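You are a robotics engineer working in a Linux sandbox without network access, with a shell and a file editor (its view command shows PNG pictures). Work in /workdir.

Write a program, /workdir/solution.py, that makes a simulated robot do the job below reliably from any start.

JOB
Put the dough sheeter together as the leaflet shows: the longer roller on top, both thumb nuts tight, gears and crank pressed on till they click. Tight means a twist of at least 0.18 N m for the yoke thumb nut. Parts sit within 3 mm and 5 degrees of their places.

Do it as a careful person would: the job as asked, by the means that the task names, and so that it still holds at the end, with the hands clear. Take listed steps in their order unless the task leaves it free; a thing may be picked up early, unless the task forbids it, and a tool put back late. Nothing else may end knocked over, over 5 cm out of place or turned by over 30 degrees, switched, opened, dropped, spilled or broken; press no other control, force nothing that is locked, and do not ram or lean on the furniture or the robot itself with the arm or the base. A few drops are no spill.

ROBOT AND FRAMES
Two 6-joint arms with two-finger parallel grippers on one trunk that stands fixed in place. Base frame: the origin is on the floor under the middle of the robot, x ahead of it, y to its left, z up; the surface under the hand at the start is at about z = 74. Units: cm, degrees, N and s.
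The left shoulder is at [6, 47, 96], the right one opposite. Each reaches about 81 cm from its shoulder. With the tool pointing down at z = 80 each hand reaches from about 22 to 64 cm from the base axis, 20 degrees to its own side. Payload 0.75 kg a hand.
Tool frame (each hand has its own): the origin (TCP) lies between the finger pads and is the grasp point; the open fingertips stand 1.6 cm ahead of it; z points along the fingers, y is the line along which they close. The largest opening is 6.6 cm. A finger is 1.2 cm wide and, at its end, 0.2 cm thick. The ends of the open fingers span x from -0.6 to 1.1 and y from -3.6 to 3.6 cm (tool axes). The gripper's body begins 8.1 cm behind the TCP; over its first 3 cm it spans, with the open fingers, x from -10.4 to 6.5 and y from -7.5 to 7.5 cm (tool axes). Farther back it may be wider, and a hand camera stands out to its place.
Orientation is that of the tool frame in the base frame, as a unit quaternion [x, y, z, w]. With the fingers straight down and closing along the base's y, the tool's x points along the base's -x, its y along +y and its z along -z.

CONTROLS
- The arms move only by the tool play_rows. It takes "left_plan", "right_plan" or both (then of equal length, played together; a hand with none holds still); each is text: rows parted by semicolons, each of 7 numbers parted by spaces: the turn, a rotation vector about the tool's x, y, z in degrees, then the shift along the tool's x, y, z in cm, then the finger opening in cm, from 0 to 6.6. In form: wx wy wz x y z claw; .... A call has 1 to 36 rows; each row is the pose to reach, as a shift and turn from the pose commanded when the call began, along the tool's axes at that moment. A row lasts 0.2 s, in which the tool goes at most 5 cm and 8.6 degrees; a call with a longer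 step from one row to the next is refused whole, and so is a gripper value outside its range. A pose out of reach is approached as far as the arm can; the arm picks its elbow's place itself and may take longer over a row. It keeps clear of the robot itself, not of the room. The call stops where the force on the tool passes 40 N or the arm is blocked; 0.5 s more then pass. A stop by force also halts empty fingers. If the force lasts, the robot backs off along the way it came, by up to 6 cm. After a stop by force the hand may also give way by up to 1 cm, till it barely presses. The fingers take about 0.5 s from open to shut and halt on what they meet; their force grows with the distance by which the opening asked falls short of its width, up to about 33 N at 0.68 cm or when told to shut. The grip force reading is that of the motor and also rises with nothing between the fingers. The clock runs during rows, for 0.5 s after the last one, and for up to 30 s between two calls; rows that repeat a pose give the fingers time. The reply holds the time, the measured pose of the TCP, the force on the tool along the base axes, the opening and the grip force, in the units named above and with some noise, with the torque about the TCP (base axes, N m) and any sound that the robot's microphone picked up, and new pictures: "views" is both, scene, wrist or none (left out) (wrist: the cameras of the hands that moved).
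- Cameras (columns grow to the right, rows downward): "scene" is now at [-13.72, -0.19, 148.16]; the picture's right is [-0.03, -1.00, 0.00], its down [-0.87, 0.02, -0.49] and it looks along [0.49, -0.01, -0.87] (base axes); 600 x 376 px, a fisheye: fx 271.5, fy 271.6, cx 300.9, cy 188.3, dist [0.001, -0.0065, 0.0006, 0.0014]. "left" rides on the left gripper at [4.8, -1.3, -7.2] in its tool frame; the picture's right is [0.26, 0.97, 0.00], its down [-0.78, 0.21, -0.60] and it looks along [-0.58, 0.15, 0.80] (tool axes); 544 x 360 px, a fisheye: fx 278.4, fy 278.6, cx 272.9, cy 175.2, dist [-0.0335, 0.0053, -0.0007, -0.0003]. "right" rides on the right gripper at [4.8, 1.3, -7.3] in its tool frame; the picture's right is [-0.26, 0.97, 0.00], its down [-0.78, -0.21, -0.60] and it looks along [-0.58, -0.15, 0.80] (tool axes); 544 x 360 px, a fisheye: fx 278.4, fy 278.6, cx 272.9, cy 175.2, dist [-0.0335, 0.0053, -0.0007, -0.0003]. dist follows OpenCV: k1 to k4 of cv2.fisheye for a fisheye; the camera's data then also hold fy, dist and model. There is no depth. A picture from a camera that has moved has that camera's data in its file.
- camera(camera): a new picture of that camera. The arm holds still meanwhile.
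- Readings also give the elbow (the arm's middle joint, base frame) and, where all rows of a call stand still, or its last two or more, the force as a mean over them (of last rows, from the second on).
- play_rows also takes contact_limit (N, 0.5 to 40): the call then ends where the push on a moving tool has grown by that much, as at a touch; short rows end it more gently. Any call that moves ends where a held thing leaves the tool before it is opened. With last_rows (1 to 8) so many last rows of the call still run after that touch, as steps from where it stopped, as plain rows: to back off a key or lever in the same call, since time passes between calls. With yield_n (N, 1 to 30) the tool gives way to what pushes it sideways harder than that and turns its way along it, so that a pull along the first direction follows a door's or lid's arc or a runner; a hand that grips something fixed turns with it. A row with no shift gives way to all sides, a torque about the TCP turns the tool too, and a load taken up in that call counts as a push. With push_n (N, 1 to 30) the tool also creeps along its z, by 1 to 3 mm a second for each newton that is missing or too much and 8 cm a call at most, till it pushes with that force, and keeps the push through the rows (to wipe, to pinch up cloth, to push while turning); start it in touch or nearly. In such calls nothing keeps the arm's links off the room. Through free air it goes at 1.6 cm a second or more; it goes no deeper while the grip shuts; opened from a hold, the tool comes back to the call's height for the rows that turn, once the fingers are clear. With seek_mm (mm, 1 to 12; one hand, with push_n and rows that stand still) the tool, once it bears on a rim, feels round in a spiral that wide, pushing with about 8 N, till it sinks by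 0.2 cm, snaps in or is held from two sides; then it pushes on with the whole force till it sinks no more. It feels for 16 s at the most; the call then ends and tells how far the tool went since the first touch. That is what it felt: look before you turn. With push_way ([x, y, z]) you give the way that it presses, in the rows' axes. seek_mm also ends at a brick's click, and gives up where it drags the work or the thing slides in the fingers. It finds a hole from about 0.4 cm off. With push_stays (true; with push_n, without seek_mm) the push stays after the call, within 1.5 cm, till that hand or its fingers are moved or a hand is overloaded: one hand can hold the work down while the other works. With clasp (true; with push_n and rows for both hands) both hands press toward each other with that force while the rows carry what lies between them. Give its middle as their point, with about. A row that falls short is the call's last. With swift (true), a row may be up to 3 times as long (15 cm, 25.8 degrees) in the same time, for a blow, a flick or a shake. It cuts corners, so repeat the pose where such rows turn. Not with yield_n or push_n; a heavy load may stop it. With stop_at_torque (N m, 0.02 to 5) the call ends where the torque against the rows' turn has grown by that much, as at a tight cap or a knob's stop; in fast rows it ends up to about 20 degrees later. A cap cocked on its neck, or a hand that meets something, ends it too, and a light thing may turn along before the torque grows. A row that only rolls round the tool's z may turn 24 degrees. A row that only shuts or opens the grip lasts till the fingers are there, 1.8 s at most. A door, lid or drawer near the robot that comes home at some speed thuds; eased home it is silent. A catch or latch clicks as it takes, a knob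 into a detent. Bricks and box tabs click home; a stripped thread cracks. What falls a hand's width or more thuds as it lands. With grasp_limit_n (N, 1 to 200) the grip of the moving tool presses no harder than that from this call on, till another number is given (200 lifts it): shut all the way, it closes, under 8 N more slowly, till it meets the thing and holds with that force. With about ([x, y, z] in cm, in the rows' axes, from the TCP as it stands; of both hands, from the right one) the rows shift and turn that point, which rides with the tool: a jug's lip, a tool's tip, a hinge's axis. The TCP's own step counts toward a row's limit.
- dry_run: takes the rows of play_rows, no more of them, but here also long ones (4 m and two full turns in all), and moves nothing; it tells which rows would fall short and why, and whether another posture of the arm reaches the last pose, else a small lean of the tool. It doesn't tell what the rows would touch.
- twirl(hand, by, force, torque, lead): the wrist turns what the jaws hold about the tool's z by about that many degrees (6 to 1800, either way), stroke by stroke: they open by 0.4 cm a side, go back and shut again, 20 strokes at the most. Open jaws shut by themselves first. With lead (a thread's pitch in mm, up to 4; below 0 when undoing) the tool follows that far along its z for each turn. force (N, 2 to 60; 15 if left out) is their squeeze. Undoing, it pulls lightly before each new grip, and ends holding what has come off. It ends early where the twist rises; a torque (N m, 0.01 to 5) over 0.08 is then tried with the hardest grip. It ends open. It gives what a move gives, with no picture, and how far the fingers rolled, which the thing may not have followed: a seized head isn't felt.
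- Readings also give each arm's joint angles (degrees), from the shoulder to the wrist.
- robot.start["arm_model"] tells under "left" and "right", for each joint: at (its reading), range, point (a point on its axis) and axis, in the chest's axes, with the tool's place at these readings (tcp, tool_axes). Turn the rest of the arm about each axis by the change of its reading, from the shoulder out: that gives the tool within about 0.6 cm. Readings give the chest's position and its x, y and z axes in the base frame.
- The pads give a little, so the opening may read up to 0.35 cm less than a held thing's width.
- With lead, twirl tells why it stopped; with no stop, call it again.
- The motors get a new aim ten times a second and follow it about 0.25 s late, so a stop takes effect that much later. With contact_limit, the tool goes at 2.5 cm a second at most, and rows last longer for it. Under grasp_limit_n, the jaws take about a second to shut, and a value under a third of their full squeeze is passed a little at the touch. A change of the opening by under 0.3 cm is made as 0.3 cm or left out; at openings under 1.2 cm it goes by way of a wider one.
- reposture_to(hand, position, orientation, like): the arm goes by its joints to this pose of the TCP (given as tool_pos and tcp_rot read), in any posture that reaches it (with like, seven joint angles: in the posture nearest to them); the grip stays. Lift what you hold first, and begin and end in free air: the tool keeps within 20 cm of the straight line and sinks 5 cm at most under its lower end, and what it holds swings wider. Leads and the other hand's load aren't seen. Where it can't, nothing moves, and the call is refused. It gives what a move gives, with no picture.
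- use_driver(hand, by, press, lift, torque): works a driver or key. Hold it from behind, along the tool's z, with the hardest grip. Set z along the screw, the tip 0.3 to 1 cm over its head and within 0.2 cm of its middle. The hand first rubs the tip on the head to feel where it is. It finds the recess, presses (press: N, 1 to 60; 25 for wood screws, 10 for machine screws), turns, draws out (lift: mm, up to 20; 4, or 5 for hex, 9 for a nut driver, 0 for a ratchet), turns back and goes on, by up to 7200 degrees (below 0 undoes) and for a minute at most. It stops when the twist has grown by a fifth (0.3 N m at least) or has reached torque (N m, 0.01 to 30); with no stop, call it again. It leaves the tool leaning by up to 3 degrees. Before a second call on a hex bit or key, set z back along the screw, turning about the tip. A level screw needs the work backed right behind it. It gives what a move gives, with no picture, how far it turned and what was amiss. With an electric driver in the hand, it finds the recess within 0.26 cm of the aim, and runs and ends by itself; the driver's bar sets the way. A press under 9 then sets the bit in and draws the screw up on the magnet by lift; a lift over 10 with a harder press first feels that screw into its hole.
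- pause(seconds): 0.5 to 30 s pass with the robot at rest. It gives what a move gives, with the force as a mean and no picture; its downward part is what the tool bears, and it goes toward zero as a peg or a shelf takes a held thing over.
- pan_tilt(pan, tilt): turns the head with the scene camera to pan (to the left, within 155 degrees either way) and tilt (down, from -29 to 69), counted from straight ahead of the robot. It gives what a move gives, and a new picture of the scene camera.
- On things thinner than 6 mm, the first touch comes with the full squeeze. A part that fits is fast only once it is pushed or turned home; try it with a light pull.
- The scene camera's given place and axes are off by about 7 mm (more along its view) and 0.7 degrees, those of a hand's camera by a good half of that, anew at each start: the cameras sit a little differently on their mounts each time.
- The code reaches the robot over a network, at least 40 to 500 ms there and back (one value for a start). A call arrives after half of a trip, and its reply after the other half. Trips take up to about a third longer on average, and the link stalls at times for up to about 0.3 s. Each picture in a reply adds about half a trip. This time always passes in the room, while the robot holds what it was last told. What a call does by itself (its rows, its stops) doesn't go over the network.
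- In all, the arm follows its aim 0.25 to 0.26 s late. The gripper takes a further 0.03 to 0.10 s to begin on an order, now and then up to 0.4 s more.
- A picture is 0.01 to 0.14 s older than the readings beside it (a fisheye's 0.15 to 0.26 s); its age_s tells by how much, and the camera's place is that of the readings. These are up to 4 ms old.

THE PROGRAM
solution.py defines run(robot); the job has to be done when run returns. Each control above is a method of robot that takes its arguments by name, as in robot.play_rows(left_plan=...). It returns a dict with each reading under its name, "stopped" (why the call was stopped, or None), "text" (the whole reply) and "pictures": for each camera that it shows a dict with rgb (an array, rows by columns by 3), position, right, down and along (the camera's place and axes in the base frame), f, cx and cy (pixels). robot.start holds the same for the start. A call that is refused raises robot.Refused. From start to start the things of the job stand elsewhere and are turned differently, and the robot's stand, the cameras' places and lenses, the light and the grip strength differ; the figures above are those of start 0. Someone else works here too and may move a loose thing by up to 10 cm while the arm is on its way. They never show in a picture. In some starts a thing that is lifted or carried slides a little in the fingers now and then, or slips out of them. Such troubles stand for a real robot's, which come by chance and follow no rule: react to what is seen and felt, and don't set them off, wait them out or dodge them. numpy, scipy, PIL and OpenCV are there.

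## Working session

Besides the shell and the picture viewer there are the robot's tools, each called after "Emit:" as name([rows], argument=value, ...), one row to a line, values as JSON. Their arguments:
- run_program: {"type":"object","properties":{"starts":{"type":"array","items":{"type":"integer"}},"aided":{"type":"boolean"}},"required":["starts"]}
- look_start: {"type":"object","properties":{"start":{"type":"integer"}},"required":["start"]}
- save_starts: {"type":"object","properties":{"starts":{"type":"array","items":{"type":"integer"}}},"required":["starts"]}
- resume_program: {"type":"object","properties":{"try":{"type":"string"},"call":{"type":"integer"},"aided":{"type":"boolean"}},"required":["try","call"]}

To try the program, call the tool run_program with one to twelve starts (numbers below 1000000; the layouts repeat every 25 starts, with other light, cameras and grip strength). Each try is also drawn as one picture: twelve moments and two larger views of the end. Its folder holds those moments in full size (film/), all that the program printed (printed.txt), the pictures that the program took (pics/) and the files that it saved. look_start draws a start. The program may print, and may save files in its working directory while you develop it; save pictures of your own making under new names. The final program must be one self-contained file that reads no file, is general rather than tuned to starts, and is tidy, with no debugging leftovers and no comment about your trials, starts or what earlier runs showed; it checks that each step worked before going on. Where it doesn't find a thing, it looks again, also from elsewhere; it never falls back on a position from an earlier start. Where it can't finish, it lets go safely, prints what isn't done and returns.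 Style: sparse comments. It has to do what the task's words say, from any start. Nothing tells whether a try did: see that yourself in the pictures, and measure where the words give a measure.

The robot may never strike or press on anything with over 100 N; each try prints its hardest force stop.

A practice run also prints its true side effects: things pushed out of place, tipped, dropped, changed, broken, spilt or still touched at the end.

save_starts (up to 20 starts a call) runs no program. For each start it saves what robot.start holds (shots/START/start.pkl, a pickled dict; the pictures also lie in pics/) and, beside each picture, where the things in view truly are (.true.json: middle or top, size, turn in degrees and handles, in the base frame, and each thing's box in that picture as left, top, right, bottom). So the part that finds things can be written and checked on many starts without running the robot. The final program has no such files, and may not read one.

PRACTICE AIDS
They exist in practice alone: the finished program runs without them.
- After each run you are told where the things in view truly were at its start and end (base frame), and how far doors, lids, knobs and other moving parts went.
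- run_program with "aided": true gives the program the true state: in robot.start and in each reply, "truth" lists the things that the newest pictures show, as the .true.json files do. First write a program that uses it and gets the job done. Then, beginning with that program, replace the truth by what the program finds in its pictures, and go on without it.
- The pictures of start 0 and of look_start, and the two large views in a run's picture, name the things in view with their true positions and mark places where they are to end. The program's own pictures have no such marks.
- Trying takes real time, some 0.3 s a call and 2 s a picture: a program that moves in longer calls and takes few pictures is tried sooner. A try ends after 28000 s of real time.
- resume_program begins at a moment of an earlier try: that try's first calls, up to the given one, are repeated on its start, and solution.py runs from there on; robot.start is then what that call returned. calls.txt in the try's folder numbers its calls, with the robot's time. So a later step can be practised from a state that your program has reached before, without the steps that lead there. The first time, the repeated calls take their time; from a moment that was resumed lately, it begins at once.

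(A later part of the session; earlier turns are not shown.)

```bash
cd /workdir; cat src/60_kinds.py src/82_nuts.py
```

```text
# ---------------------------------------------------------------- the parts

SPARE = 0.7
THREAD, PITCH = 0.6, 0.1
MAKESHIFT = 14
TILTS = np.arange(-60, 61, 7.5)
LEANING = (TILTS / 30) ** 2


def grip_poses(point, closing, toward, tilts, slant=0.5):
    """Tool poses with the fingertips at a point, tilted about the line that they close along."""
    upright = rigid(np.column_stack([np.cross(closing, toward), closing, toward]), point)
    back = shift(-slant * np.abs(np.sin(np.radians(tilts)))[:, None] * toward)
    return back @ upright @ spin(Y, tilts) @ shift(-TIP)


def turns_about(axis, step):
    return spin(axis, np.arange(0, 360, step))


def products(a, b):
    return (a[:, None] @ b[None]).reshape(-1, 4, 4)


def flips(height):
    return np.array([EYE, shift(height * Z) @ spin(X, 180)])


@dataclass
class Grips:
    """Tool poses in a part's axes, with the part's width between the fingers and a cost for each."""
    tools: np.ndarray
    widths: np.ndarray
    costs: np.ndarray

    def __post_init__(self):
        self.widths, self.costs = (np.broadcast_to(a, self.tools.shape[:-2]) for a in (self.widths, self.costs))

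    def __getitem__(self, i):
        return Grips(self.tools[i], self.widths[i], self.costs[i])

    def __add__(self, other):
        return Grips(*map(np.concatenate, zip(vars(self).values(), vars(other).values())))

    def __len__(self):
        return len(self.tools)

    def gaps(self, obstacles, pose, spare, enough):
        gaps = np.zeros(len(self))
        for width in np.unique(self.widths):
            same = self.widths == width
            gaps[same] = obstacles.hand_gap(hand_body(round(width + spare, 1)), pose @ self.tools[same], enough)
        return gaps


NO_GRIPS = Grips(np.zeros((0, 4, 4)), 0, 0)


class Kind:
    """What parts of one kind have in common.

    turns are the moves that leave a part the same to the fingers, rests the ways it can lie on the table.
    """

    def __init__(self, name, colour, shape, bulk, turns, rests, grips=(), weight=0.03, painted=None):
        self.name, self.colour, self.shape, self.bulk, self.turns, self.weight = name, colour, shape, bulk, turns, weight
        self.painted = painted or shape.solids
        self.solid = Obstacles(bulk)
        self.outline = shape.points[::max(1, len(shape.points) // 400)]
        self.rests = [self.grounded(T) for T in rests]
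        grips = sum(grips, NO_GRIPS)
        self.grips = grips[grips.gaps(self.solid, EYE, 0.5, 0.1) > 0.05]

    def lowest(self, pose):
        return carry(pose, np.vstack(self.shape.solids))[:, 2].min()

    def grounded(self, pose):
        return shift(-np.r_[carry(pose, self.shape.centre)[:2], self.lowest(pose)]) @ pose

    def tilted(self, angle):
        """Ways to stand aslant on the table from which it falls upright, and not far."""
        poses = [self.grounded(T) for T in spin(X, angle) @ turns_about(Z, 15) @ self.rests[0]]
        return [T for T in poses if (carry(T, self.shape.centre) - carry(self.rests[0], self.shape.centre))[2] < 1.5]

    def alike(self, a, b):
        d = untwist(inverse(a) @ b @ self.turns)
        return ((norm(d[:, :3], axis=1) < 1) & (norm(d[:, 3:], axis=1) < 21)).any()

    def upright(self, pose):
        return (pose @ self.turns)[:, 2, :3].dot(self.rests[0][2, :3]).max() > 0.95

    def holds_firmly(self, tool):
        """Whether a tool pose is much like one of the grips that serve at the seat."""
        proper = products(self.turns, self.grips.tools[self.grips.costs < MAKESHIFT])
        return ((norm(carry(proper, TIP) - carry(tool, TIP), axis=1) < 0.8) & (np.abs(proper[:, :3, 1] @ tool[:3, 1]) > 0.95)).any()

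    def extents(self, grasps, splay=0.0):
        """How far a part so held reaches toward each of the two pads."""
        x, y, z = np.moveaxis(carry(grasps, self.outline) - TIP, -1, 0)
        pinched = (z < 0.1) & (np.abs(x) < 0.7 - 0.35 * z)
        return np.column_stack([np.where(pinched, side * y + splay * z, -9).max(1) for side in (1, -1)])

    def squeezed(self, grasp, width):
        """What becomes of a slanted grasp when the pads turn the part till they are so far apart."""
        turns = lattice([0], [0], [0], np.arange(-39, 40, 3), [0], np.arange(-39, 40, 3))
        grasps = shift(TIP) @ twist(turns) @ shift(-TIP) @ grasp
        extents = self.extents(grasps)
        k = (np.abs(extents.sum(1) - width - 0.1) + norm(turns, axis=1) / 200).argmin()
        return shift(np.diff(extents[k]) / 2 * Y) @ grasps[k]

    def makeshift_grips(self, tools):
        """Those of any tool poses that would hold the part, centred on it, and dearer the less square they are."""
        line = np.arange(-3.2, 3.21, 0.08)
        points = carry(tools, TIP - 0.2 * Z + line[:, None] * Y)
        inside = self.solid.nearest(points) < 0
        ends = np.c_[inside.argmax(1), len(line) - 1 - inside[:, ::-1].argmax(1)]
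        touches = np.take_along_axis(points, ends[..., None], 1)
        normals = unit(np.stack([self.solid.nearest(touches + 0.2 * a) - self.solid.nearest(touches - 0.2 * a)
                                 for a in np.eye(3)], -1))
        slant = angle_between(normals * [[-1], [1]], tools[:, None, :3, 1]).max(1)
        tools = tools @ shift(line[ends].mean(1)[:, None] * Y)
        widths = 2 * self.extents(inverse(tools), 0.1).max(1)
        lever = norm(touches.mean(1) - self.shape.centre, axis=1) * self.weight / 0.03
        grips = Grips(tools, np.ceil(4 * widths) / 4, MAKESHIFT + slant / 2.5 + lever)
        return grips[inside.any(1) & (slant < 35) & (lever < 15) & (widths > 0.3) & (widths < OPEN - SPARE - 0.25)]


HALF_TURNS = turns_about(Z, 180)


def bearing_kind(name, colour, height, top, bottom, level):
    grips = [Grips(grip_poses(level * Z, X, -Z, TILTS), 2.3, LEANING)]
    grips += [Grips(grip_poses(height / 2 * Z, closing, -Z, np.arange(45, 316, 15), 0) @ shift(height / 5 * Z), width, 5)
              for closing, width in ((X, 2.3), (Y, 3.6))]
    bulk = [crate((-1.15, 1.15), (-1.2, 1.2), (0, height))] + [crate((s * 0.87, s * 1.15), (-1.8, 1.8), (0, height)) for s in SIDES]
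    same = top == bottom
    return Kind(name, colour, bearing_shape(height, top, bottom), bulk,
                products(HALF_TURNS, flips(height)) if same else HALF_TURNS,
                [EYE, spin(Y, 90), spin(X, 90)] + [spin(X, 180)] * (not same), grips)


def roller_kind(name, end):
    grips = [Grips(grip_poses([-deep, 0, along], s * Y, -X, TILTS[2:-2], 0), 3.6, LEANING[2:-2] + along ** 2 + 6 * (0.6 - deep))
             for s in SIDES for along in (-1.5, 0, 1.5) for deep in (0.3, 0.6)]
    bulk = [rod(1.8, -BARREL * Z, BARREL * Z), rod(0.6, -JOURNAL * Z, end * Z)]
    return Kind(name, 'steel', roller_shape(end), bulk, turns_about(Z, 7.5), [spin(X, 90)], grips, weight=0.3)


def yoke_kind():
    grips = [Grips(grip_poses([0, y, 0.22], X, -Z, TILTS), 1.8, LEANING + abs(y)) for y in (0, -1.5, 1.5)]
    grips += [Grips(grip_poses(0.5 * (Z - X), s * Z, -X, TILTS[::2]), 1.0, 4) for s in SIDES]
    return Kind('yoke', 'green', yoke_shape(), [crate((-0.9, 0.9), (-4, 4), (0, 1))], products(HALF_TURNS, flips(1)),
                [EYE, spin(Y, 90)], grips)


def nut_kind():
    """It looks alike both ways up, but takes the thread only from below."""
    from_above = grip_poses(0.25 * Z, X, -Z, TILTS, 0.4)
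    grips = [Grips(flip @ from_above, 2.5, LEANING) for flip in flips(1.2)]
    grips += [Grips(grip_poses(0.6 * Z - 0.4 * X, Z, -X, TILTS[8:9]), 1.2, MAKESHIFT)]
    return Kind('thumb nut', 'brass', nut_shape(), [rod(1.26, (0, 0, 0), 1.2 * Z)], turns_about(Z, 15), [EYE, spin(X, 90)], grips)


def gear_kind(name, colour):
    grips = [Grips(grip_poses(1.2 * Z, X, -Z, TILTS), 2.06, LEANING / 2),
             Grips(grip_poses(1.7 * Z, X, -Z, np.array([-100, -90, -75, 75, 90, 100]), 0) @ shift(0.4 * Z), 2.06, 4),
             Grips(grip_poses(0.45 * Z, X, -Z, np.arange(-180, 180, 15), 0) @ shift(0.25 * Z), 4.3, MAKESHIFT)]
    return Kind(name, colour, gear_shape(), [rod(2.17, (0, 0, 0), 0.95 * Z), rod(1.03, 0.95 * Z, 2.2 * Z)],
                turns_about(Z, 12), [EYE, spin(X, 180), spin(X, 132), spin(X, 90)], grips)


def crank_kind():
    steep = np.arange(0, 91, 7.5)
    grips = [Grips(grip_poses([0, -0.35 * t, level], s * X, -Z, -s * t * steep), 2.1, 8 * (level - 0.65) + (steep / 60) ** 2)
             for s in SIDES for t in SIDES for level in (0.65, 0.85)]
    grips += [Grips(grip_poses([3, 0.55 * t, 0.25], s * Z, t * Y, TILTS), 0.5, MAKESHIFT + LEANING) for s in SIDES for t in SIDES]
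    grips += [Grips(grip_poses([6, 0, level], s * X, -Z, np.arange(-135, 136, 15), 0) @ shift(0.45 * Z), 1.88, MAKESHIFT + level / 4)
              for s in SIDES for level in (2, 3.5)]
    bulk = [rod(1.06, (0, 0, 0), 1.4 * Z), crate((0, 6.9), (-0.75, 0.75), (0, 0.5)), rod(0.95, (6, 0, 0.5), (6, 0, 6))]
    shape = crank_shape()
    return Kind('crank', 'wood', shape, bulk, EYE[None], [spin(X, 90) @ spin(Z, -1), spin(X, -90) @ spin(Z, 1), EYE],
                grips, weight=0.07, painted=shape.solids[2:])


def make_kinds():
    rest = rest_shape()
    kinds = [bearing_kind('bottom bearing', 'brass', 1.4, 1, 0, 0.25), bearing_kind('middle bearing', 'white', 3.7, 1, 1, 2.15),
             bearing_kind('top bearing', 'black', 3.4, 0, 1, 2.15), roller_kind('lower roller', 10.75),
             roller_kind('upper roller', 12.25), yoke_kind(), nut_kind(), gear_kind('white gear', 'white'),
             gear_kind('red gear', 'red'), crank_kind(),
             Kind('roller rest', 'wood', rest, [crate(*np.c_[s.min(0), s.max(0)]) for s in rest.solids], HALF_TURNS, [EYE])]
    return {kind.name: kind for kind in kinds}


@dataclass(eq=False)
class Part:
    kind: Kind
    pose: np.ndarray
    grasp: np.ndarray = None
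    seat: 'Seat' = None
    home: np.ndarray = None  # its pose once it is down in that seat
    clicked: bool = False
    steady: bool = True  # the pictures show plainly how it sits in the fingers
    certain: bool = True  # a roller is, once two pictures agree on its shaft
    clarity: float = 0

    @property
    def centre(self):
        return carry(self.pose, self.kind.shape.centre)

    def grip(self, width, cost=0):
        return Grips(inverse(self.grasp), width, cost)

    def matches(self, other):
        return other.kind is self.kind and self.kind.alike(self.pose, other.pose)


@dataclass(eq=False)
class Catch:
    """A rim on which a part may snag, so far short of its seat.

    The part passes it leaning by a twist, and feels for the way by swaying; both are in the frame's axes.
    Pressed so far beyond the rim, it has passed once it has sunk by sink.
    """
    distance: float
    sways: np.ndarray
    lean: np.ndarray = 0
    press: float = 0.65
    sink: float = 0.3


@dataclass(eq=False)
class Seat:
    """Where a part belongs, in the frame's axes.

    It goes in along way, is guided for the last depth cm and is let go at one of the shorts, or on its thread.
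    """
    name: str
    kind: Kind
    pose: np.ndarray
    way: np.ndarray
    depth: float
    catches: list
    shorts: tuple = (0,)
    turns: np.ndarray = None
    thread: float = 0

    @property
    def snaps(self):
        return bool(self.way[1])

    def short_by(self, distance):
        return shift(-np.asarray(distance, float)[..., None] * self.way) @ self.pose


def make_seats(kinds):
    """In the leaflet's order."""
    x, y, z, roll, pitch, yaw = np.eye(6)

    def pair(name, place, level, top, last=None, press=0.65, **more):
        return [Seat(f'{word} {name}', kinds[name], shift([place, s * CHEEK, level]) @ spin(Z, 90), -Z, top - level,
                     [Catch(top - level, np.array([x, y, 6 * yaw]), press=press)] + ([last(s)] if last else []), **more)
                for word, s in (('left', 1), ('right', -1))]

    def barrel_end(side):
        return Catch(1.7, np.array([0.5 * x, y, 6 * roll]), side * (0.25 * y + 1.5 * roll))

    def pin(_side):
        return Catch(1.0, np.array([x, 0.5 * y + np.degrees(0.5 / STUD) * yaw, 0 * x]))

    def roller(name, level):
        """The barrel dips one end between the bearings' flanges, and is then drawn toward that end."""
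        return [Seat(name, kinds[name], shift(level * Z) @ spin(X, 90), -Z, POST_TOP + 1.8 - level,
                     [Catch(distance, np.array([0.5 * x, y, 3 * yaw]), aside * y + 3 * roll, sink=sink)
                      for distance, aside, sink in ((2.05, 0.45, 0.3), (1.4, -0.4, 0.45))])]

    def on_shaft(name, place, level, depth, *catches, **more):
        return [Seat(name, kinds[name], shift([0, place, level]) @ spin(X, 90), Y, depth,
                     [Catch(depth, np.array([x, z, 6 * pitch]), press=0.82, sink=0.5), *catches], **more)]

    teeth = Catch(0.95, np.array([45 * pitch, 0.5 * z, 0.5 * x]))
    drops = tuple(np.arange(0, 3.6, 0.35))
    return (pair('bottom bearing', 0, SLOT_FLOOR, POST_TOP, shorts=drops) + roller('lower roller', LOWER_AXIS)
            + pair('middle bearing', 0, LOWER_AXIS, POST_TOP, barrel_end) + roller('upper roller', UPPER_AXIS)
            + pair('top bearing', 0, UPPER_AXIS, POST_TOP, barrel_end)
            + pair('yoke', 0, POST_TOP, STUD_TOP, pin) + pair('thumb nut', -STUD, POST_TOP + 1, STUD_TOP, press=0.75, thread=THREAD)
            + on_shaft('white gear', -JOURNAL, LOWER_AXIS, 2.0) + on_shaft('red gear', -JOURNAL, UPPER_AXIS, 3.5, teeth)
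            + on_shaft('crank', -JOURNAL - 2.2, UPPER_AXIS, 1.3, turns=turns_about(Z, 15)))


# ---------------------------------------------------------------- turning a nut

NUT_OPENING = 4.2
TIGHT = 0.28
STROKE_STEP = 4


def best_stroke(place, nut, home):
    """The arm that turns the nut fastest, and its tool poses round the stud, clockwise from above.

    The fingertips stay well above the yoke, since the arm sinks a little as it turns.
    """
    obstacles, body = place.obstacles(but=[nut]), hand_body(NUT_OPENING)
    strokes = []
    for arm, tilt in itertools.product(place.arms, TILTS):
        tools = home @ spin(Z, -np.arange(0, 720, STROKE_STEP)) @ grip_poses(0.55 * Z, X, -Z, np.array([tilt]), 0.3)
        q, above = arm.chain.joints(tools), arm.chain.joints(shift(3 * Z) @ tools)
        good = np.maximum(posture_cost(arm, q), posture_cost(arm, above)) < 5
        good[1:] &= np.abs(np.diff(q, axis=0)).max(1) < 4 * STROKE_STEP
        good[good] = obstacles.gap(arm.chain, body, q[good], 0.3) > 0.15 if good.any() else []
        runs = [list(run) for ok, run in itertools.groupby(range(len(good)), good.__getitem__) if ok]
        run = max(runs, key=len, default=[])[:81 if tilt == 0 else 36]
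        if len(run) > 10:
            seconds = 5 + 2 * travel(q[run][1:], q[run][:-1]).sum()
            strokes.append((seconds / len(run), arm, tools[run]))
    if not strokes:
        raise Setback('no hand can turn the thumb nut')
    return min(strokes, key=lambda stroke: stroke[0])[1:]


class Turning:
    """A hand at a nut. Angles count along its stroke."""

    def __init__(self, arm, lowest):
        self.arm, self.lowest, self.tools = arm, lowest, lowest
        self.angles = STROKE_STEP * np.arange(len(lowest))

    def angle(self):
        middle = len(self.tools) // 2
        return self.angles[middle] - untwist(self.arm.tool @ inverse(self.tools[middle]))[5]

    def sweep(self, angle, speed, **options):
        """Turns at speed degrees a row. Tells whether something resisted."""
        steps = np.linspace(self.angle(), angle, int(abs(angle - self.angle()) / STROKE_STEP) + 2)[1:]
        path = np.column_stack([np.interp(steps, self.angles, q) for q in self.arm.chain.joints(self.tools).T])
        try:
            self.arm.follow(path, speed / 2.1, **options)
        except Stopped as stop:
            say('  ', stop)  # dbg
            return True
        return False

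    def grip(self, height):
        arm = self.arm
        self.tools = shift(0.7 * np.clip(height, 0, THREAD) * Z) @ self.lowest
        if norm((arm.tool - self.tools[0])[:3, 3]) > 0.8:
            arm.slide(self.tools[0], pace=1.2)
        arm.settle(self.tools[0], [0.16, 0.16, 0.14, 1.2, 1.2, 8], tries=3)
        say('  at', err(arm, self.tools[0]))  # dbg
        arm.grip(0)

    def release(self):
        """Opens and goes back. After a slip or a stop the hand does so above the nut, with its aim renewed."""
        arm = self.arm
        if arm.width > 2.2:
            arm.grip(NUT_OPENING)
        if arm.width < 2.2 or arm.lost or self.sweep(0, 8, stop_at_torque=0.2):
            arm.slide(shift(2 * Z) @ arm.tool)
            arm.grip(NUT_OPENING)
            arm.resume()
            self.tools = shift(2 * Z) @ self.lowest
            self.sweep(0, 8)

    def run_down(self, height):
        """One stroke. Returns how far it turned, and whether the nut resisted."""
        self.grip(height)
        resisted = self.arm.width > 2.2 and self.sweep(self.angles[-1], 6.5, stop_at_torque=0.12)
        turned, resisted = self.angle(), resisted or self.arm.reading('ft_torque')[2] > 0.2
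        say('  turned', turned, self.arm.width, self.arm.reading('ft_torque'), self.arm.reading('wrist_force'), err(self.arm, self.tools[0])[:3], self.arm.reply['t'])  # dbg
        self.release()
        return turned, resisted

    def twist_home(self):
        """Turns on in small steps. Returns the twists that the nut took."""
        self.grip(0)
        twists = []
        for angle in np.arange(6, 37, 6):
            if self.arm.width < 2.2 or self.sweep(angle, 2) or min(twists[-2:], default=0) > TIGHT:
                break
            twists.append(self.arm.reading('ft_torque')[2])
            say('  twist', angle, self.angle(), self.arm.reading('ft_torque'), self.arm.reading('wrist_force'), self.arm.width)  # dbg
        self.release()
        return twists
```

```bash
cd /workdir; ls runs | tail -30; ls runs/054_start157
```

```text
051_start132
051_start133
051_start134
051_start135
051_start136
052_start129
053_start137
053_start138
053_start139
053_start140
053_start141
053_start142
053_start143
053_start144
053_start145
053_start146
053_start147
053_start154
054_start148
054_start149
054_start150
054_start151
054_start152
054_start153
054_start155
054_start156
054_start157
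054_start158
054_start159
054_start160
calls.txt
ck_cal.pkl
ck_s0.pkl
ck_s1.pkl
ck_s10.pkl
ck_s11.pkl
ck_s12.pkl
ck_s13.pkl
ck_s14.pkl
ck_s2.pkl
ck_s3.pkl
ck_s4.pkl
ck_s5.pkl
ck_s6.pkl
ck_s7.pkl
ck_s8.pkl
ck_s9.pkl
dbg_001_hold.png
dbg_002_hold.png
dbg_003_hold.png
dbg_004_hold.png
dbg_005_hold.png
dbg_006_hold.png
dbg_007_hold.png
dbg_008_hold.png
dbg_009_hold.png
dbg_010_hold.png
dbg_011_hold.png
dbg_012_hold.png
dbg_013_hold.png
dbg_014_hold.png
dbg_015_hold.png
dbg_016_hold.png
dbg_017_hold.png
dbg_018_hold.png
dbg_019_hold.png
dbg_020_hold.png
dbg_021_hold.png
dbg_022_hold.png
dbg_023_hold.png
dbg_024_hold.png
dbg_025_hold.png
dbg_026_hold.png
dbg_027_hold.png
dbg_028_hold.png
dbg_029_hold.png
dbg_030_hold.png
dbg_031_hold.png
dbg_032_hold.png
film
film.png
log.txt
pics
printed.txt
replies.txt
solution.py
view_001.pkl
view_002.pkl
view_003.pkl
view_004.pkl
view_005.pkl
view_006.pkl
view_007.pkl
view_008.pkl
view_009.pkl
view_010.pkl
view_011.pkl
view_012.pkl
view_013.pkl
view_014.pkl
view_015.pkl
view_016.pkl
view_017.pkl
view_018.pkl
view_019.pkl
view_020.pkl
view_021.pkl
view_022.pkl
view_023.pkl
view_024.pkl
view_025.pkl
view_026.pkl
view_027.pkl
view_028.pkl
view_029.pkl
view_030.pkl
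view_031.pkl
view_032.pkl
view_033.pkl
view_034.pkl
view_035.pkl
view_036.pkl
view_037.pkl
view_038.pkl
view_039.pkl
view_040.pkl
view_041.pkl
view_042.pkl
view_043.pkl
view_044.pkl
view_045.pkl
view_046.pkl
view_047.pkl
view_048.pkl
view_049.pkl
view_050.pkl
view_051.pkl
view_052.pkl
view_053.pkl
view_054.pkl
view_055.pkl
view_056.pkl
view_057.pkl
view_058.pkl
view_059.pkl
view_060.pkl
view_061.pkl
view_062.pkl
view_063.pkl
view_064.pkl
view_065.pkl
view_066.pkl
view_067.pkl
view_068.pkl
view_069.pkl
view_070.pkl
view_071.pkl
view_072.pkl
view_073.pkl
view_074.pkl
view_075.pkl
view_076.pkl
view_077.pkl
view_078.pkl
view_079.pkl
view_080.pkl
view_081.pkl
view_082.pkl
view_083.pkl
view_084.pkl
view_085.pkl
view_086.pkl
view_087.pkl
```

```bash
cd /workdir; cat src/70_cell.py; cat src/73_push.py; cat dev/exp.py; cat solution.py
```

```text
# ---------------------------------------------------------------- the workplace

class Workplace:
    """The two arms, and what is known of the table they work at."""

    def __init__(self, robot):
        self.robot = robot
        self.arms = [Arm(robot, 'left', -1), Arm(robot, 'right', 1)]
        self.rng = np.random.default_rng(0)
        self.frame_shape = frame_shape()
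        self.kinds = make_kinds()
        self.seats = make_seats(self.kinds)
        self.calibration = None
        self.leaflet = None
        self.flanks = np.array([-61.0, 61.0])
        self.parts = []
        self.held = {}
        self.mishaps = []

    @property
    def frame(self):
        return self.calibration.frame

    def other(self, arm):
        return self.arms[1 - self.arms.index(arm)]

    def furniture(self):
        """What never moves: the table, walls that may stand beside it, the robot's own stand, the frame and the leaflet."""
        bulk = [crate((-50, 150), (-150, 150), (0, TABLE)), crate((-30, 17.5), (-65, 65), (77, 83.4))]
        bulk += [crate((-50, 150), (y, 3 * y), (0, 200)) for y in self.flanks]
        bulk += [rod(9, carry(a.nominal.base, -13 * Z), carry(a.nominal.base, 4 * Z)) for a in self.arms]
        if self.calibration is None:
            return bulk + [crate((20, 150), (-150, 150), (0, TABLE + 18))]
        return bulk + [b.at(self.frame) for b in frame_bulk()] + [b.at(self.leaflet) for b in leaflet_bulk()]

    def standing(self, but=()):
        return [part for part in self.parts if part not in but and part not in self.held.values()]

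    def bulk(self, but=(), table=True):
        return self.furniture()[not table:] + [b.at(part.pose) for part in self.standing(but) for b in part.kind.bulk]

    def obstacles(self, but=(), table=True):
        return Obstacles(self.bulk(but, table))

    def traffic(self, arm, floor=TABLE + CLUTTER):
        """What a travelling arm keeps away from: also the other arm, and whatever may lie on the table."""
        return Obstacles(self.bulk() + [crate((18, 150), (-150, 150), (0, floor))] + arm_bulk(self.other(arm)))

    def scenery(self, but=()):
        return [(self.frame_shape, self.frame)] + [(part.kind.shape, part.pose) for part in self.standing(but)]

    def body(self, arm):
        part = self.held.get(arm)
        return Body(arm.width, carry(part.grasp, part.kind.outline)) if part else hand_body(round(arm.opening, 1))

    def drop_risk(self, points):
        """How bad it is to carry a part there: worst across the frame, and bad close by it or behind it."""
        x, y, _ = np.moveaxis(carry(inverse(self.frame), points), -1, 0)
        return 0.7 * ((np.abs(x - 2) < 8) & (np.abs(y) < BARREL)) + 0.2 * ((np.abs(x - 5) < 13) & (np.abs(y) < 11))

    def move(self, arm, goal, margin=2.0, rest=0):
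        """Takes the arm through free air to a posture."""
        if arm.lost:
            arm.resume()
        body = self.body(arm)
        lowest = carry(arm.chain.tool([arm.q, goal]), body.balls[..., :3].reshape(-1, 3))[..., 2].min()
        obstacles = self.traffic(arm, min(TABLE + CLUTTER, lowest - 1))
        toll = self.drop_risk if arm in self.held else None
        path, gaps = find_route(arm.chain, body, arm.load, obstacles, arm.q, goal, margin, self.rng, toll)
        way = arm.follow(path, np.clip(1.2 * gaps, 1.2, 4.2), rest)
        arm.learn(goal, way)

    def park(self, arm):
        if np.abs(arm.q - PARKED)[:5].max() > 8:
            self.move(arm, np.r_[PARKED[:5], np.clip(arm.q[5], -100, 100)])

    def go(self, arm, goal, opening, margin=2.0):
        """Brings an empty hand to rest at a posture, with the other arm out of the way."""
        self.park(self.other(arm))
        arm.opening = opening
        self.move(arm, goal, margin, rest=2)

    def viewpoints(self, arm, targets, distances, lowest=40, margin=2.5):
        """Random free postures whose camera looks at the targets from at least that many degrees above."""
        n = len(targets)
        camera = (shift(targets) @ spin(Z, self.rng.uniform(0, 360, n)) @ spin(Y, 180 - self.rng.uniform(0, 90 - lowest, n))
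                  @ spin(Z, self.rng.uniform(0, 360, n)) @ shift(-self.rng.uniform(*distances, (n, 1)) * Z))
        q = arm.chain.joints(camera @ spin(X, -8) @ inverse(arm.mount))
        q = q[(slack(q) > 8) & (np.abs(q[:, 3]) < 100)][:300]
        return q[self.traffic(arm).gap(arm.chain, hand_body(OPEN), q, margin) >= margin] if len(q) else q

    def calibrate(self, arm):
        """Looks at the frame from many postures. Returns the pictures, with their readings."""
        taken = []
        for count in (7, 4, 4):
            targets = carry(self.frame, 8 * Z) + self.rng.normal(0, 1.5, (4000, 3))
            postures = self.viewpoints(arm, targets, (21, 30), lowest=25, margin=4.5)
            new = []
            for q in self.calibration.most_telling(arm, postures, count):
                self.move(arm, q, margin=4.5, rest=2)
                new.append((arm.read, arm.look()))
            taken += new
            self.calibration.see_fingers(arm, [view for _, view in taken])
            for read, view in new:
                self.calibration.see_frame(arm, read, arm.reposed(read, view), self.frame_shape, wide=True)
                view.cache.clear()
            self.calibration.solve()
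            if arm in self.calibration.mounts and self.calibration.agreeing(arm) >= 6:
                return taken
        raise Setback(f'the {arm.hand} arm could not be calibrated')


# ---------------------------------------------------------------- pushing a part to where it can be gripped

@dataclass
class Push:
    """Tool poses above and behind a part, at the end of the push and off it; and where the part should come to lie."""
    gain: float = 0
    arm: Arm = None
    opening: float = 0
    stops: list = None
    pose: np.ndarray = None


class Pusher(Planner):
    """Chooses a push that takes a part out of the frame's shadow and nearer to an arm."""

    def __init__(self, place, part):
        super().__init__(place, part)
        self.itself = Obstacles([b.at(part.pose) for b in self.kind.bulk])
        self.outline = carry(part.pose, self.kind.outline)
        self.gyration = norm((self.outline - part.centre)[:, :2], axis=1).mean()

    def remoteness(self, poses):
        """How far the part would lie from the better arm, and more for what stands in that hand's way."""
        spots, choices = carry(poses, self.kind.shape.centre) * (X + Y) + TABLE * Z, []
        for arm in self.place.arms:
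            back = (arm.chain.base[:3, 3] - spots) * (X + Y)
            room = [self.standing.nearest(spots + high * Z + far * unit(back)) for far, high in ((0, 9), (9, 9), (16, 12))]
            choices.append(np.interp(norm(back, axis=-1), [55, 74, 94], [0, 19, 59]) + [2, 1, 1] @ np.maximum(0, 8 - np.array(room)))
        return np.min(choices, 0)

    def outcomes(self, balls, radii, moves):
        """Where the part comes to lie when sets of balls move along the table, and what that gains."""
        poses, sound, solid = np.tile(self.part.pose, (len(moves), 1, 1)), np.ones(len(moves), bool), self.kind.solid
        for step, share in enumerate(np.linspace(0, 1, 81)):
            points = carry(inverse(poses), balls + share * moves[:, None])
            depths = radii - solid.nearest(points)
            point, depth = points[np.arange(len(moves)), depths.argmax(1)][:, None], np.maximum(depths.max(1), 0)
            ways = np.einsum('nij,nj->ni', poses[:, :3, :3], solid.nearest(point - 0.05 * np.eye(3)) - solid.nearest(point + 0.05 * np.eye(3)))
            sound &= (depth == 0) | (np.abs(ways[:, 2]) < 0.07)
            ways, centres = unit(ways * (X + Y) + 1e-9), carry(poses, self.kind.shape.centre)
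            levers = np.cross(carry(poses, point)[:, 0] - centres, ways)[:, 2] / self.gyration
            steps = depth / (1 + levers ** 2)
            poses = shift(centres + steps[:, None] * ways) @ spin(Z, np.degrees(steps * levers / self.gyration)) @ shift(-centres) @ poses
            if step % 20 == 19:
                sound &= self.standing.nearest(carry(poses, self.kind.outline[::20])).min(1) > 0.2
        sound &= self.place.cell_values(self.place.inland(3), carry(poses, self.kind.shape.centre))
        return poses, np.where(sound, self.remoteness(self.part.pose) - self.remoteness(poses), -1)

    def room(self, arm, body, tools, moves, least):
        """How freely the arm stands at both ends of pushes; only where that may pass least is it worked out fully."""
        q = arm.chain.joints(np.array([tools, shift(moves) @ tools]))
        room = np.minimum(0.5, (slack(q - arm.offsets).min(0) - 1) / 4)
        for end in (0, 1, None):
            i = room > least
            if i.any():
                gaps = self.itself.hand_gap(body, tools[i], 0.6) - 0.1 if end is None else self.obstacles.gap(arm.chain, body, q[end, i], 0.5)
                room[i] = np.minimum(room[i], gaps)
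        return room

    def breed(self, arm, body, tip, spots, moves, rounds=40):
        """Leans the hand to fit pushes from these spots, and draws each out toward its full move as far as there is room."""
        rng, n = self.place.rng, len(spots)
        turns = spin(Z, rng.uniform(0, 360, n)) @ spin(Y, rng.uniform(95, 170, n)) @ spin(Z, rng.uniform(0, 360, n))
        room, lengths = np.full(n, -3.0), np.full(n, 1.5)
        for spread in np.geomspace(35, 4, rounds * (n > 0)):
            rivals = rng.integers(n, size=(n, 6))
            fittest = rivals[np.arange(n), (np.minimum(room, 0.2) + lengths / 10)[rivals].argmax(1)]
            changes = np.c_[np.zeros((n, 3)), rng.normal(0, spread, (n, 3)) * rng.choice([0.3, 1], (n, 1))]
            tried = twist(changes) @ turns[np.where(rng.random(n) < 0.5, np.arange(n), fittest)]
            longer = np.minimum(norm(moves, axis=1), lengths + (room > 0.2) * rng.exponential(1.5, n))
            least = np.where(longer > lengths, 0.2, room)
            found = self.room(arm, body, shift(spots) @ tried @ shift(-tip), longer[:, None] * unit(moves), least)
            better = found > least
            turns[better], room[better], lengths[better] = tried[better], found[better], longer[better]
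        return (shift(spots) @ turns @ shift(-tip))[room > 0.15], (lengths[:, None] * unit(moves))[room > 0.15]

    def candidates(self, arm, body, tip):
        """Free ways for a point of the tool to come down beside the part and push it, the most promising first."""
        rng, n = self.place.rng, 3000
        ways = carry(spin(Z, rng.uniform(0, 360, n)), X)
        spots = self.outline[rng.integers(len(self.outline), size=n)] - rng.uniform(0.5, 2.5, (n, 1)) * ways
        spots[:, 2] = TABLE + rng.uniform(0.4, max(0.6 * np.ptp(self.outline[:, 2]), 0.7), n)
        moves = rng.uniform(3, 12, (n, 1)) * ways
        useful = (self.itself.nearest(spots) > 0.5) & (self.outcomes(spots[:, None], 0.5, moves)[1] > 0.5)
        tools, moves = self.breed(arm, body, tip, spots[useful][:300], moves[useful][:300])
        gains = self.outcomes(carry(tools, tip)[:, None], 0.5, moves)[1] if len(tools) else np.zeros(0)
        for T, move in ((tools[i], moves[i]) for i in np.argsort(-gains)):
            for up in (1, 4, 0):
                out = shift(3 * unit(up * Z - T[:3, 2]))
                stops = [out @ T, T, shift(move) @ T, out @ shift(move - 0.5 * unit(move)) @ T]
                legs = [glide(a, b, 0.8) for a, b in zip(stops, stops[1:])]
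                q = arm.chain.joints(np.concatenate(legs))
                if (slack(q - arm.offsets).min() > 1 and self.itself.hand_gap(body, legs[0], 0.3).min() > 0.2
                        and self.obstacles.gap(arm.chain, body, q, 0.2).min() > 0.1):
                    yield stops
                    break

    def best(self, arm, body, tip, opening):
        """The push that gains most, also when it runs a little to either side."""
        best = Push()
        for stops in itertools.islice(self.candidates(arm, body, tip), 60):
            move, balls = (stops[2] - stops[1])[:3, 3], body.balls.reshape(-1, 4)
            balls = balls[carry(stops[1], balls[:, :3])[:, 2] < self.outline[:, 2].max() + 0.5]
            asides = np.outer([0, -0.35, 0.35], np.cross(Z, unit(move)))
            poses, gains = self.outcomes(carry(stops[1], balls[:, :3]) + asides[:, None], balls[:, 3], np.tile(move, (3, 1)))
            if gains.mean() > best.gain:
                best = Push(gains.mean(), arm, opening, stops, poses[0])
        return best

    def by_finger(self):
        fingers = [(0.0, TIP)] + [(OPEN, TIP + side * OPEN / 2 * Y) for side in SIDES]
        return max((self.best(arm, hand_body(opening), tip, opening) for arm in self.place.arms for opening, tip in fingers),
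                   key=lambda push: push.gain)

    def by_rake(self, arm, kind, grasp, width):
        outline = carry(grasp, kind.outline)
        return self.best(arm, Body(width, outline), outline[norm(outline - TIP, axis=1).argsort()[-20:]].mean(0), 0.0)
from devtools import *
n_dbg=[0];n_view=[0]
def dbg(name,view,items,at,half=80):
    n_dbg[0]+=1;cv2.imwrite(f'dbg_{n_dbg[0]:03d}_{name}.png',draw(view,items,at=at,half=half,size=380))
def pack(parts): return [(p.kind.name,p.pose,p.clarity,p.seat and p.seat.name) for p in parts]
def log_view(w,view,arm,target,tag):
    n_view[0]+=1;v=copy.copy(view);v.cache={};v.screens=[];held=w.held.get(arm)
    if tag!='table' or target: lib.say(f'  [view {n_view[0]} {tag}]')
    pickle.dump(dict(view=v,tag=tag,arm=arm.hand,width=arm.width,screen=view.screens[0][1],q=[a.read for a in w.arms],parts=pack(w.parts),target=target and w.parts.index(target),held=held and (w.parts.index(held),held.grasp),n=w.robot.n),open(f'view_{n_view[0]:03d}.pkl','wb'))
def keep(w,name): save(w,name)
def fmt(a): return [np.round(x,2) if isinstance(x,(float,np.floating)) else x for x in a]
def say(*a):
    with open('log.txt','a') as f: print(*fmt(a),file=f)
def note(*a): say(*a);print(*fmt(a),flush=True)
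def hook(): lib.dbg=dbg;lib.log_view=log_view;lib.keep=keep;lib.say=say;lib.note=note
def start(robot):
    hook();return Assembly(Proxy(robot))
def job(w):
    import traceback,resource
    try: w.assemble();note('DONE')
    except Exception as e: note('FAILED',repr(e),'call',w.robot.n);say(traceback.format_exc());print(traceback.format_exc().splitlines()[-3][-90:]) if not isinstance(e,Setback) else 0
    try: w.persist(w.clear_hands,tries=4)
    except Exception as e: note('NOT CLEAR',repr(e));say(traceback.format_exc())
    note('t',w.robot.t,'cpu',round(time.process_time()),'views',n_view[0],'MB',resource.getrusage(0).ru_maxrss//1000)
def resume(path,robot):
    if robot is not None: hook()
    w=restore('/workdir/runs/'+path,robot);K=make_kinds();S=make_seats(K)
    for p in w.parts:
        p.kind=K[p.kind.name];p.seat=p.seat and [s for s in S if s.name==p.seat.name][0]
    w.done=[s for s in S if s.name in [x.name for x in getattr(w,'done',[])]]
    w.kinds,w.seats=K,S;w.raked=[]
    if not hasattr(w,'times_shown'): w.times_shown,w.times_plain=np.zeros((2,len(CELLS)))+20*(robot is not None)
    ys=CELLS[0,w.top.sum(0)>20,1];w.flanks=np.array([ys.min(initial=-58)-3,ys.max(initial=58)+3])
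    return w
def extra(arm): return arm.reply['text'].split('head pan')[1].split('\n')[1:]
def compare(w,P,verbose=False):
    out=[];bad=0
    off=np.median([min((p.centre-t.centre for p in w.parts if p.kind.name==t.kind.name),key=norm,default=np.zeros(3)) for t in P],0)
    for t in P:
        c=[p for p in w.parts if p.kind.name==t.kind.name and norm(p.centre-t.centre)<2.5]
        if not c: out.append(f'{t.kind.name}:MISSING');bad+=1;continue
        p=c[0];d=untwist(inverse(t.pose)@p.pose@p.kind.turns);a=norm(d[:,3:],axis=1).min();e=norm(p.centre-t.centre-off)
        if a>8 or e>.6: bad+=1
        if a>8 or e>.6 or verbose: out.append(f'{t.kind.name}:{e:.1f}/{a:.0f}/c{p.clarity:.0f}')
    out+=[f'EXTRA {p.kind.name} {p.centre[:2].round()}' for p in w.parts if not any(p.kind.name==t.kind.name and norm(p.centre-t.centre)<2.5 for t in P)]
    return f'bad {bad} off {off} '+' '.join(out)
import sys; sys.path.insert(0,'/workdir/dev')
from exp import *
def run(robot):
    job(start(robot))
```

View /workdir/runs/054_start157/film.png

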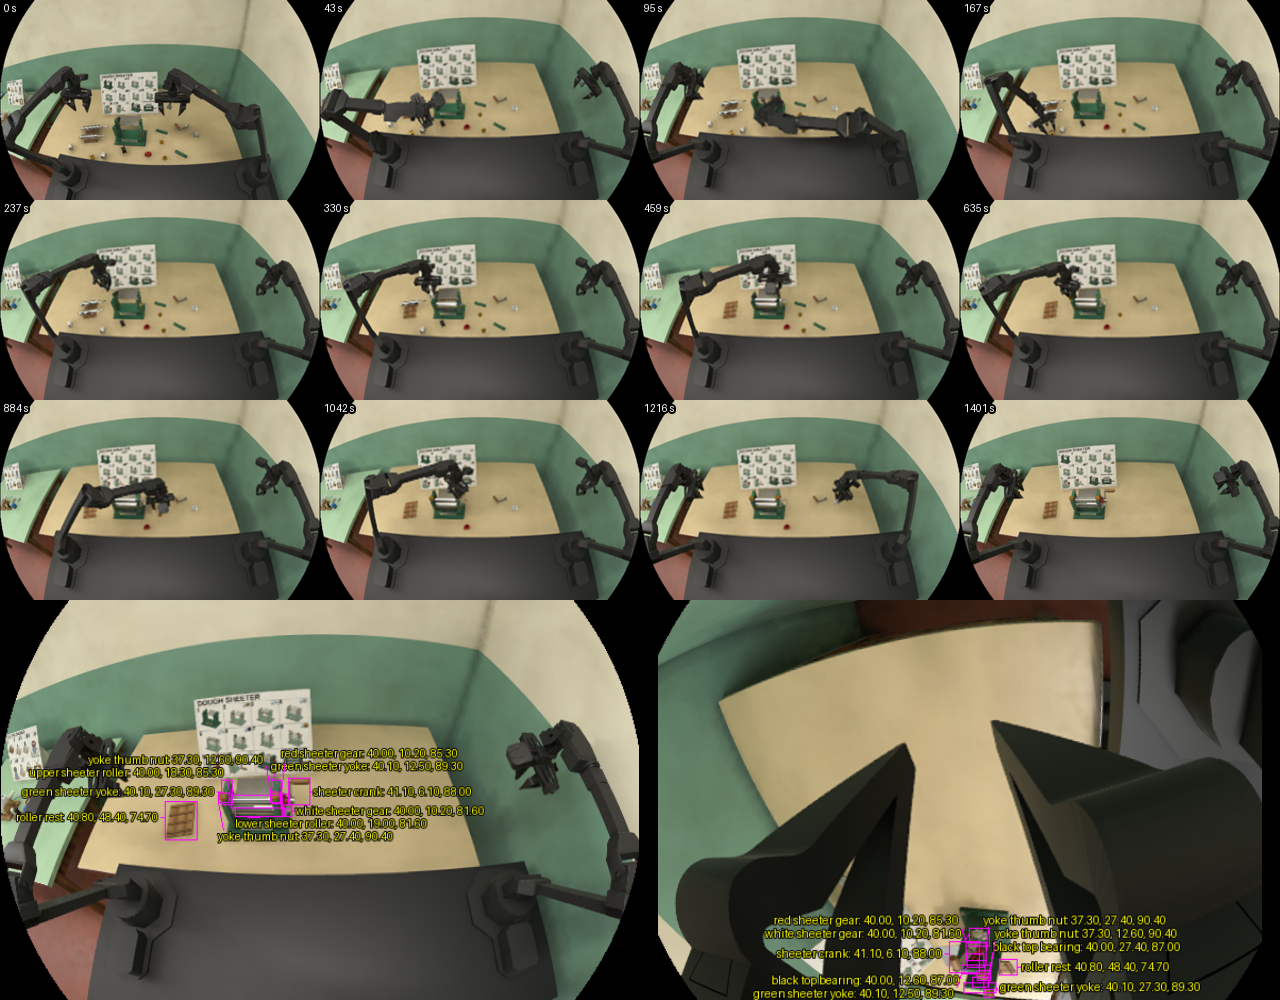

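```bash
cd /workdir; tail -32 runs/054_start157/log.txt | cut -c1-220; echo; tail -25 runs/054_start151/log.txt | cut -c1-220; grep "checkpoint s14" runs/054_*/log.txt
```

```text
  press 9 [-3.89  5.75  1.38] [-0.01 -0.04 -0.02  0.13  0.03  0.06] []
  press 16 [-2.12 14.07  1.52] [-0.06  0.01 -0.01  0.21  0.01 -0.  ] []
  press 21 [-4.76 17.68 -0.52] [-0.08  0.12 -0.02  0.35  0.03 -0.35] ['snap']
  down -0.06 [-0.05  0.06  0.01  0.4   0.19 -0.52] [ 2.8  2.7 -1. ]
  [view 83 seated]
  frame [ 0.03 -0.01  0.01  0.13 -0.1  -0.01] q 0.71 115.31
  seated 0.64 118.69 0.96 short 0.01
== checkpoint s14 after call 588
crank cost 2.25 right direct [ 50.4  -13.05  75.01] t 1349.2 call 588
  [view 84 table]
  hover [-0.14  0.02 -0.    0.01  0.04  0.33] 6.4 16
  at part [ 0.06  0.02  0.09 -0.04  0.09  0.18] open 4.5
  width 2.1 of 2.1 z [-0.11 -0.07 -0.99] [4.1 2.1 6.7]
  [view 85 hold]
  hold  [ 0.02  0.01 -0.   -0.24  0.16  0.02] q 0.71 | loose [ 0.    0.    0.05 -1.02  0.92 -0.34] 0.72
  [view 86 hold]
  hold  [ 0.01  0.   -0.   -0.15 -0.02 -0.03] q 0.68 | loose [-0.02 -0.    0.06 -0.85  0.04 -0.34] 0.69
  frame [ 0.   -0.09 -0.   -0.06 -0.    0.04] q 0.52 33.57
  short -0.0 z [ 0.96  0.13 -0.26] right
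  lined up [-0.06 -1.59 -0.    0.13 -0.31  0.37]
  feel 1.3 left 0.45 [-0.03 -0.45 -0.02  0.16 -0.03  0.06] [-1.9 -7.1  1.8]
  feel 1.3 left 0.45 [-0.03 -0.45 -0.02  0.16 -0.03  0.06] [-1.9 -7.1  1.8]
  feel 1.3 left 0.45 [-0.03 -0.45 -0.02  0.16 -0.03  0.06] [-1.9 -7.1  1.8]
  feel 1.3 left 0.45 [-0.03 -0.45 -0.02  0.16 -0.03  0.06] [-1.9 -7.1  1.8]
  press 9 [-0.85  9.97  0.72] [-0.26  0.13  0.04  0.32  0.2   0.32] []
  press 16 [-3.03 14.16  0.45] [-0.2   0.24  0.07  0.46  0.31  0.61] ['snap']
  down -0.2 [-0.18  0.2   0.05  0.54  0.04  0.75] [ 0.4  4.7 -1.1]
  [view 87 seated]
  frame [ 0.    0.1  -0.    0.06 -0.    0.05] q 0.58 30.14
  seated 0.72 62.1 0.87 short -0.01
DONE
t 1400.9 cpu 68 views 87 MB 222

  [view 98 table]
  hover [ 0.04  0.22 -0.    0.02  0.02  0.45] 7.38 16
  at part [-0.09 -0.02  0.05 -0.04  0.21 -0.13] open 4.5
  width 2.11 of 2.1 z [-0.02 -0.01 -1.  ] [1.5 1.5 6.3]
  [view 99 hold]
  hold  [ 0.   -0.   -0.    0.01  0.21 -0.95] q 0.7 | loose [-0.   -0.    0.03 -0.38  0.74 -1.12] 0.71
  [view 100 hold]
  hold  [-0.    0.   -0.   -0.04  0.31 -0.02] q 0.68 | loose [-0.01  0.    0.05 -0.59  0.99 -0.15] 0.69
  frame [-0.02  0.01  0.    0.02  0.   -0.  ] q 0.68 21.01
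  short 0.0 z [ 0.25 -0.01 -0.97] right
  lined up [-0.06 -1.74  0.01 -0.1   0.11 -0.04]
  feel 1.3 left 1.06 [ 0.18 -1.06  0.04 -0.33 -0.07 -0.31] [-7.8 -6.5  0.3]
  feel 1.3 left 0.47 [ 0.1  -0.47  0.08  0.09 -0.46  0.13] [-4.  -3.9 -0.4]
  feel 1.3 left 0.47 [ 0.1  -0.47  0.08  0.09 -0.46  0.13] [-4.  -3.9 -0.4]
  feel 1.3 left 0.47 [ 0.1  -0.47  0.08  0.09 -0.46  0.13] [-4.  -3.9 -0.4]
  press 9 [-7.55  4.87 -0.63] [-0.12  0.04  0.08  0.43 -0.65  0.09] []
  press 16 [ 2.   18.    0.32] [-0.13 -0.08  0.06  0.55 -1.15  0.16] []
  press 21 [ 1.   22.    0.16] [-0.06 -0.08  0.08  0.31 -1.46  0.42] []
  press 25 [ 0.5  25.5   0.09] [-0.05  0.08  0.11  0.55 -2.03  0.38] ['snap']
  down -0.11 [ 0.03  0.11  0.16  0.6  -2.21  0.73] [ 4.6  1.5 -4.4]
  [view 101 seated]
  frame [-0.01  0.    0.   -0.06  0.07 -0.02] q 0.74 49.27
  seated 0.73 58.68 0.57 short -0.08
DONE
t 1675.1 cpu 126 views 101 MB 221
runs/054_start148/log.txt:== checkpoint s14 after call 693
runs/054_start149/log.txt:== checkpoint s14 after call 709
runs/054_start150/log.txt:== checkpoint s14 after call 602
runs/054_start151/log.txt:== checkpoint s14 after call 727
runs/054_start152/log.txt:== checkpoint s14 after call 609
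runs/054_start153/log.txt:== checkpoint s14 after call 924
runs/054_start155/log.txt:== checkpoint s14 after call 642
runs/054_start156/log.txt:== checkpoint s14 after call 522
runs/054_start157/log.txt:== checkpoint s14 after call 588
runs/054_start158/log.txt:== checkpoint s14 after call 729
runs/054_start159/log.txt:== checkpoint s14 after call 564
runs/054_start160/log.txt:== checkpoint s14 after call 612
```

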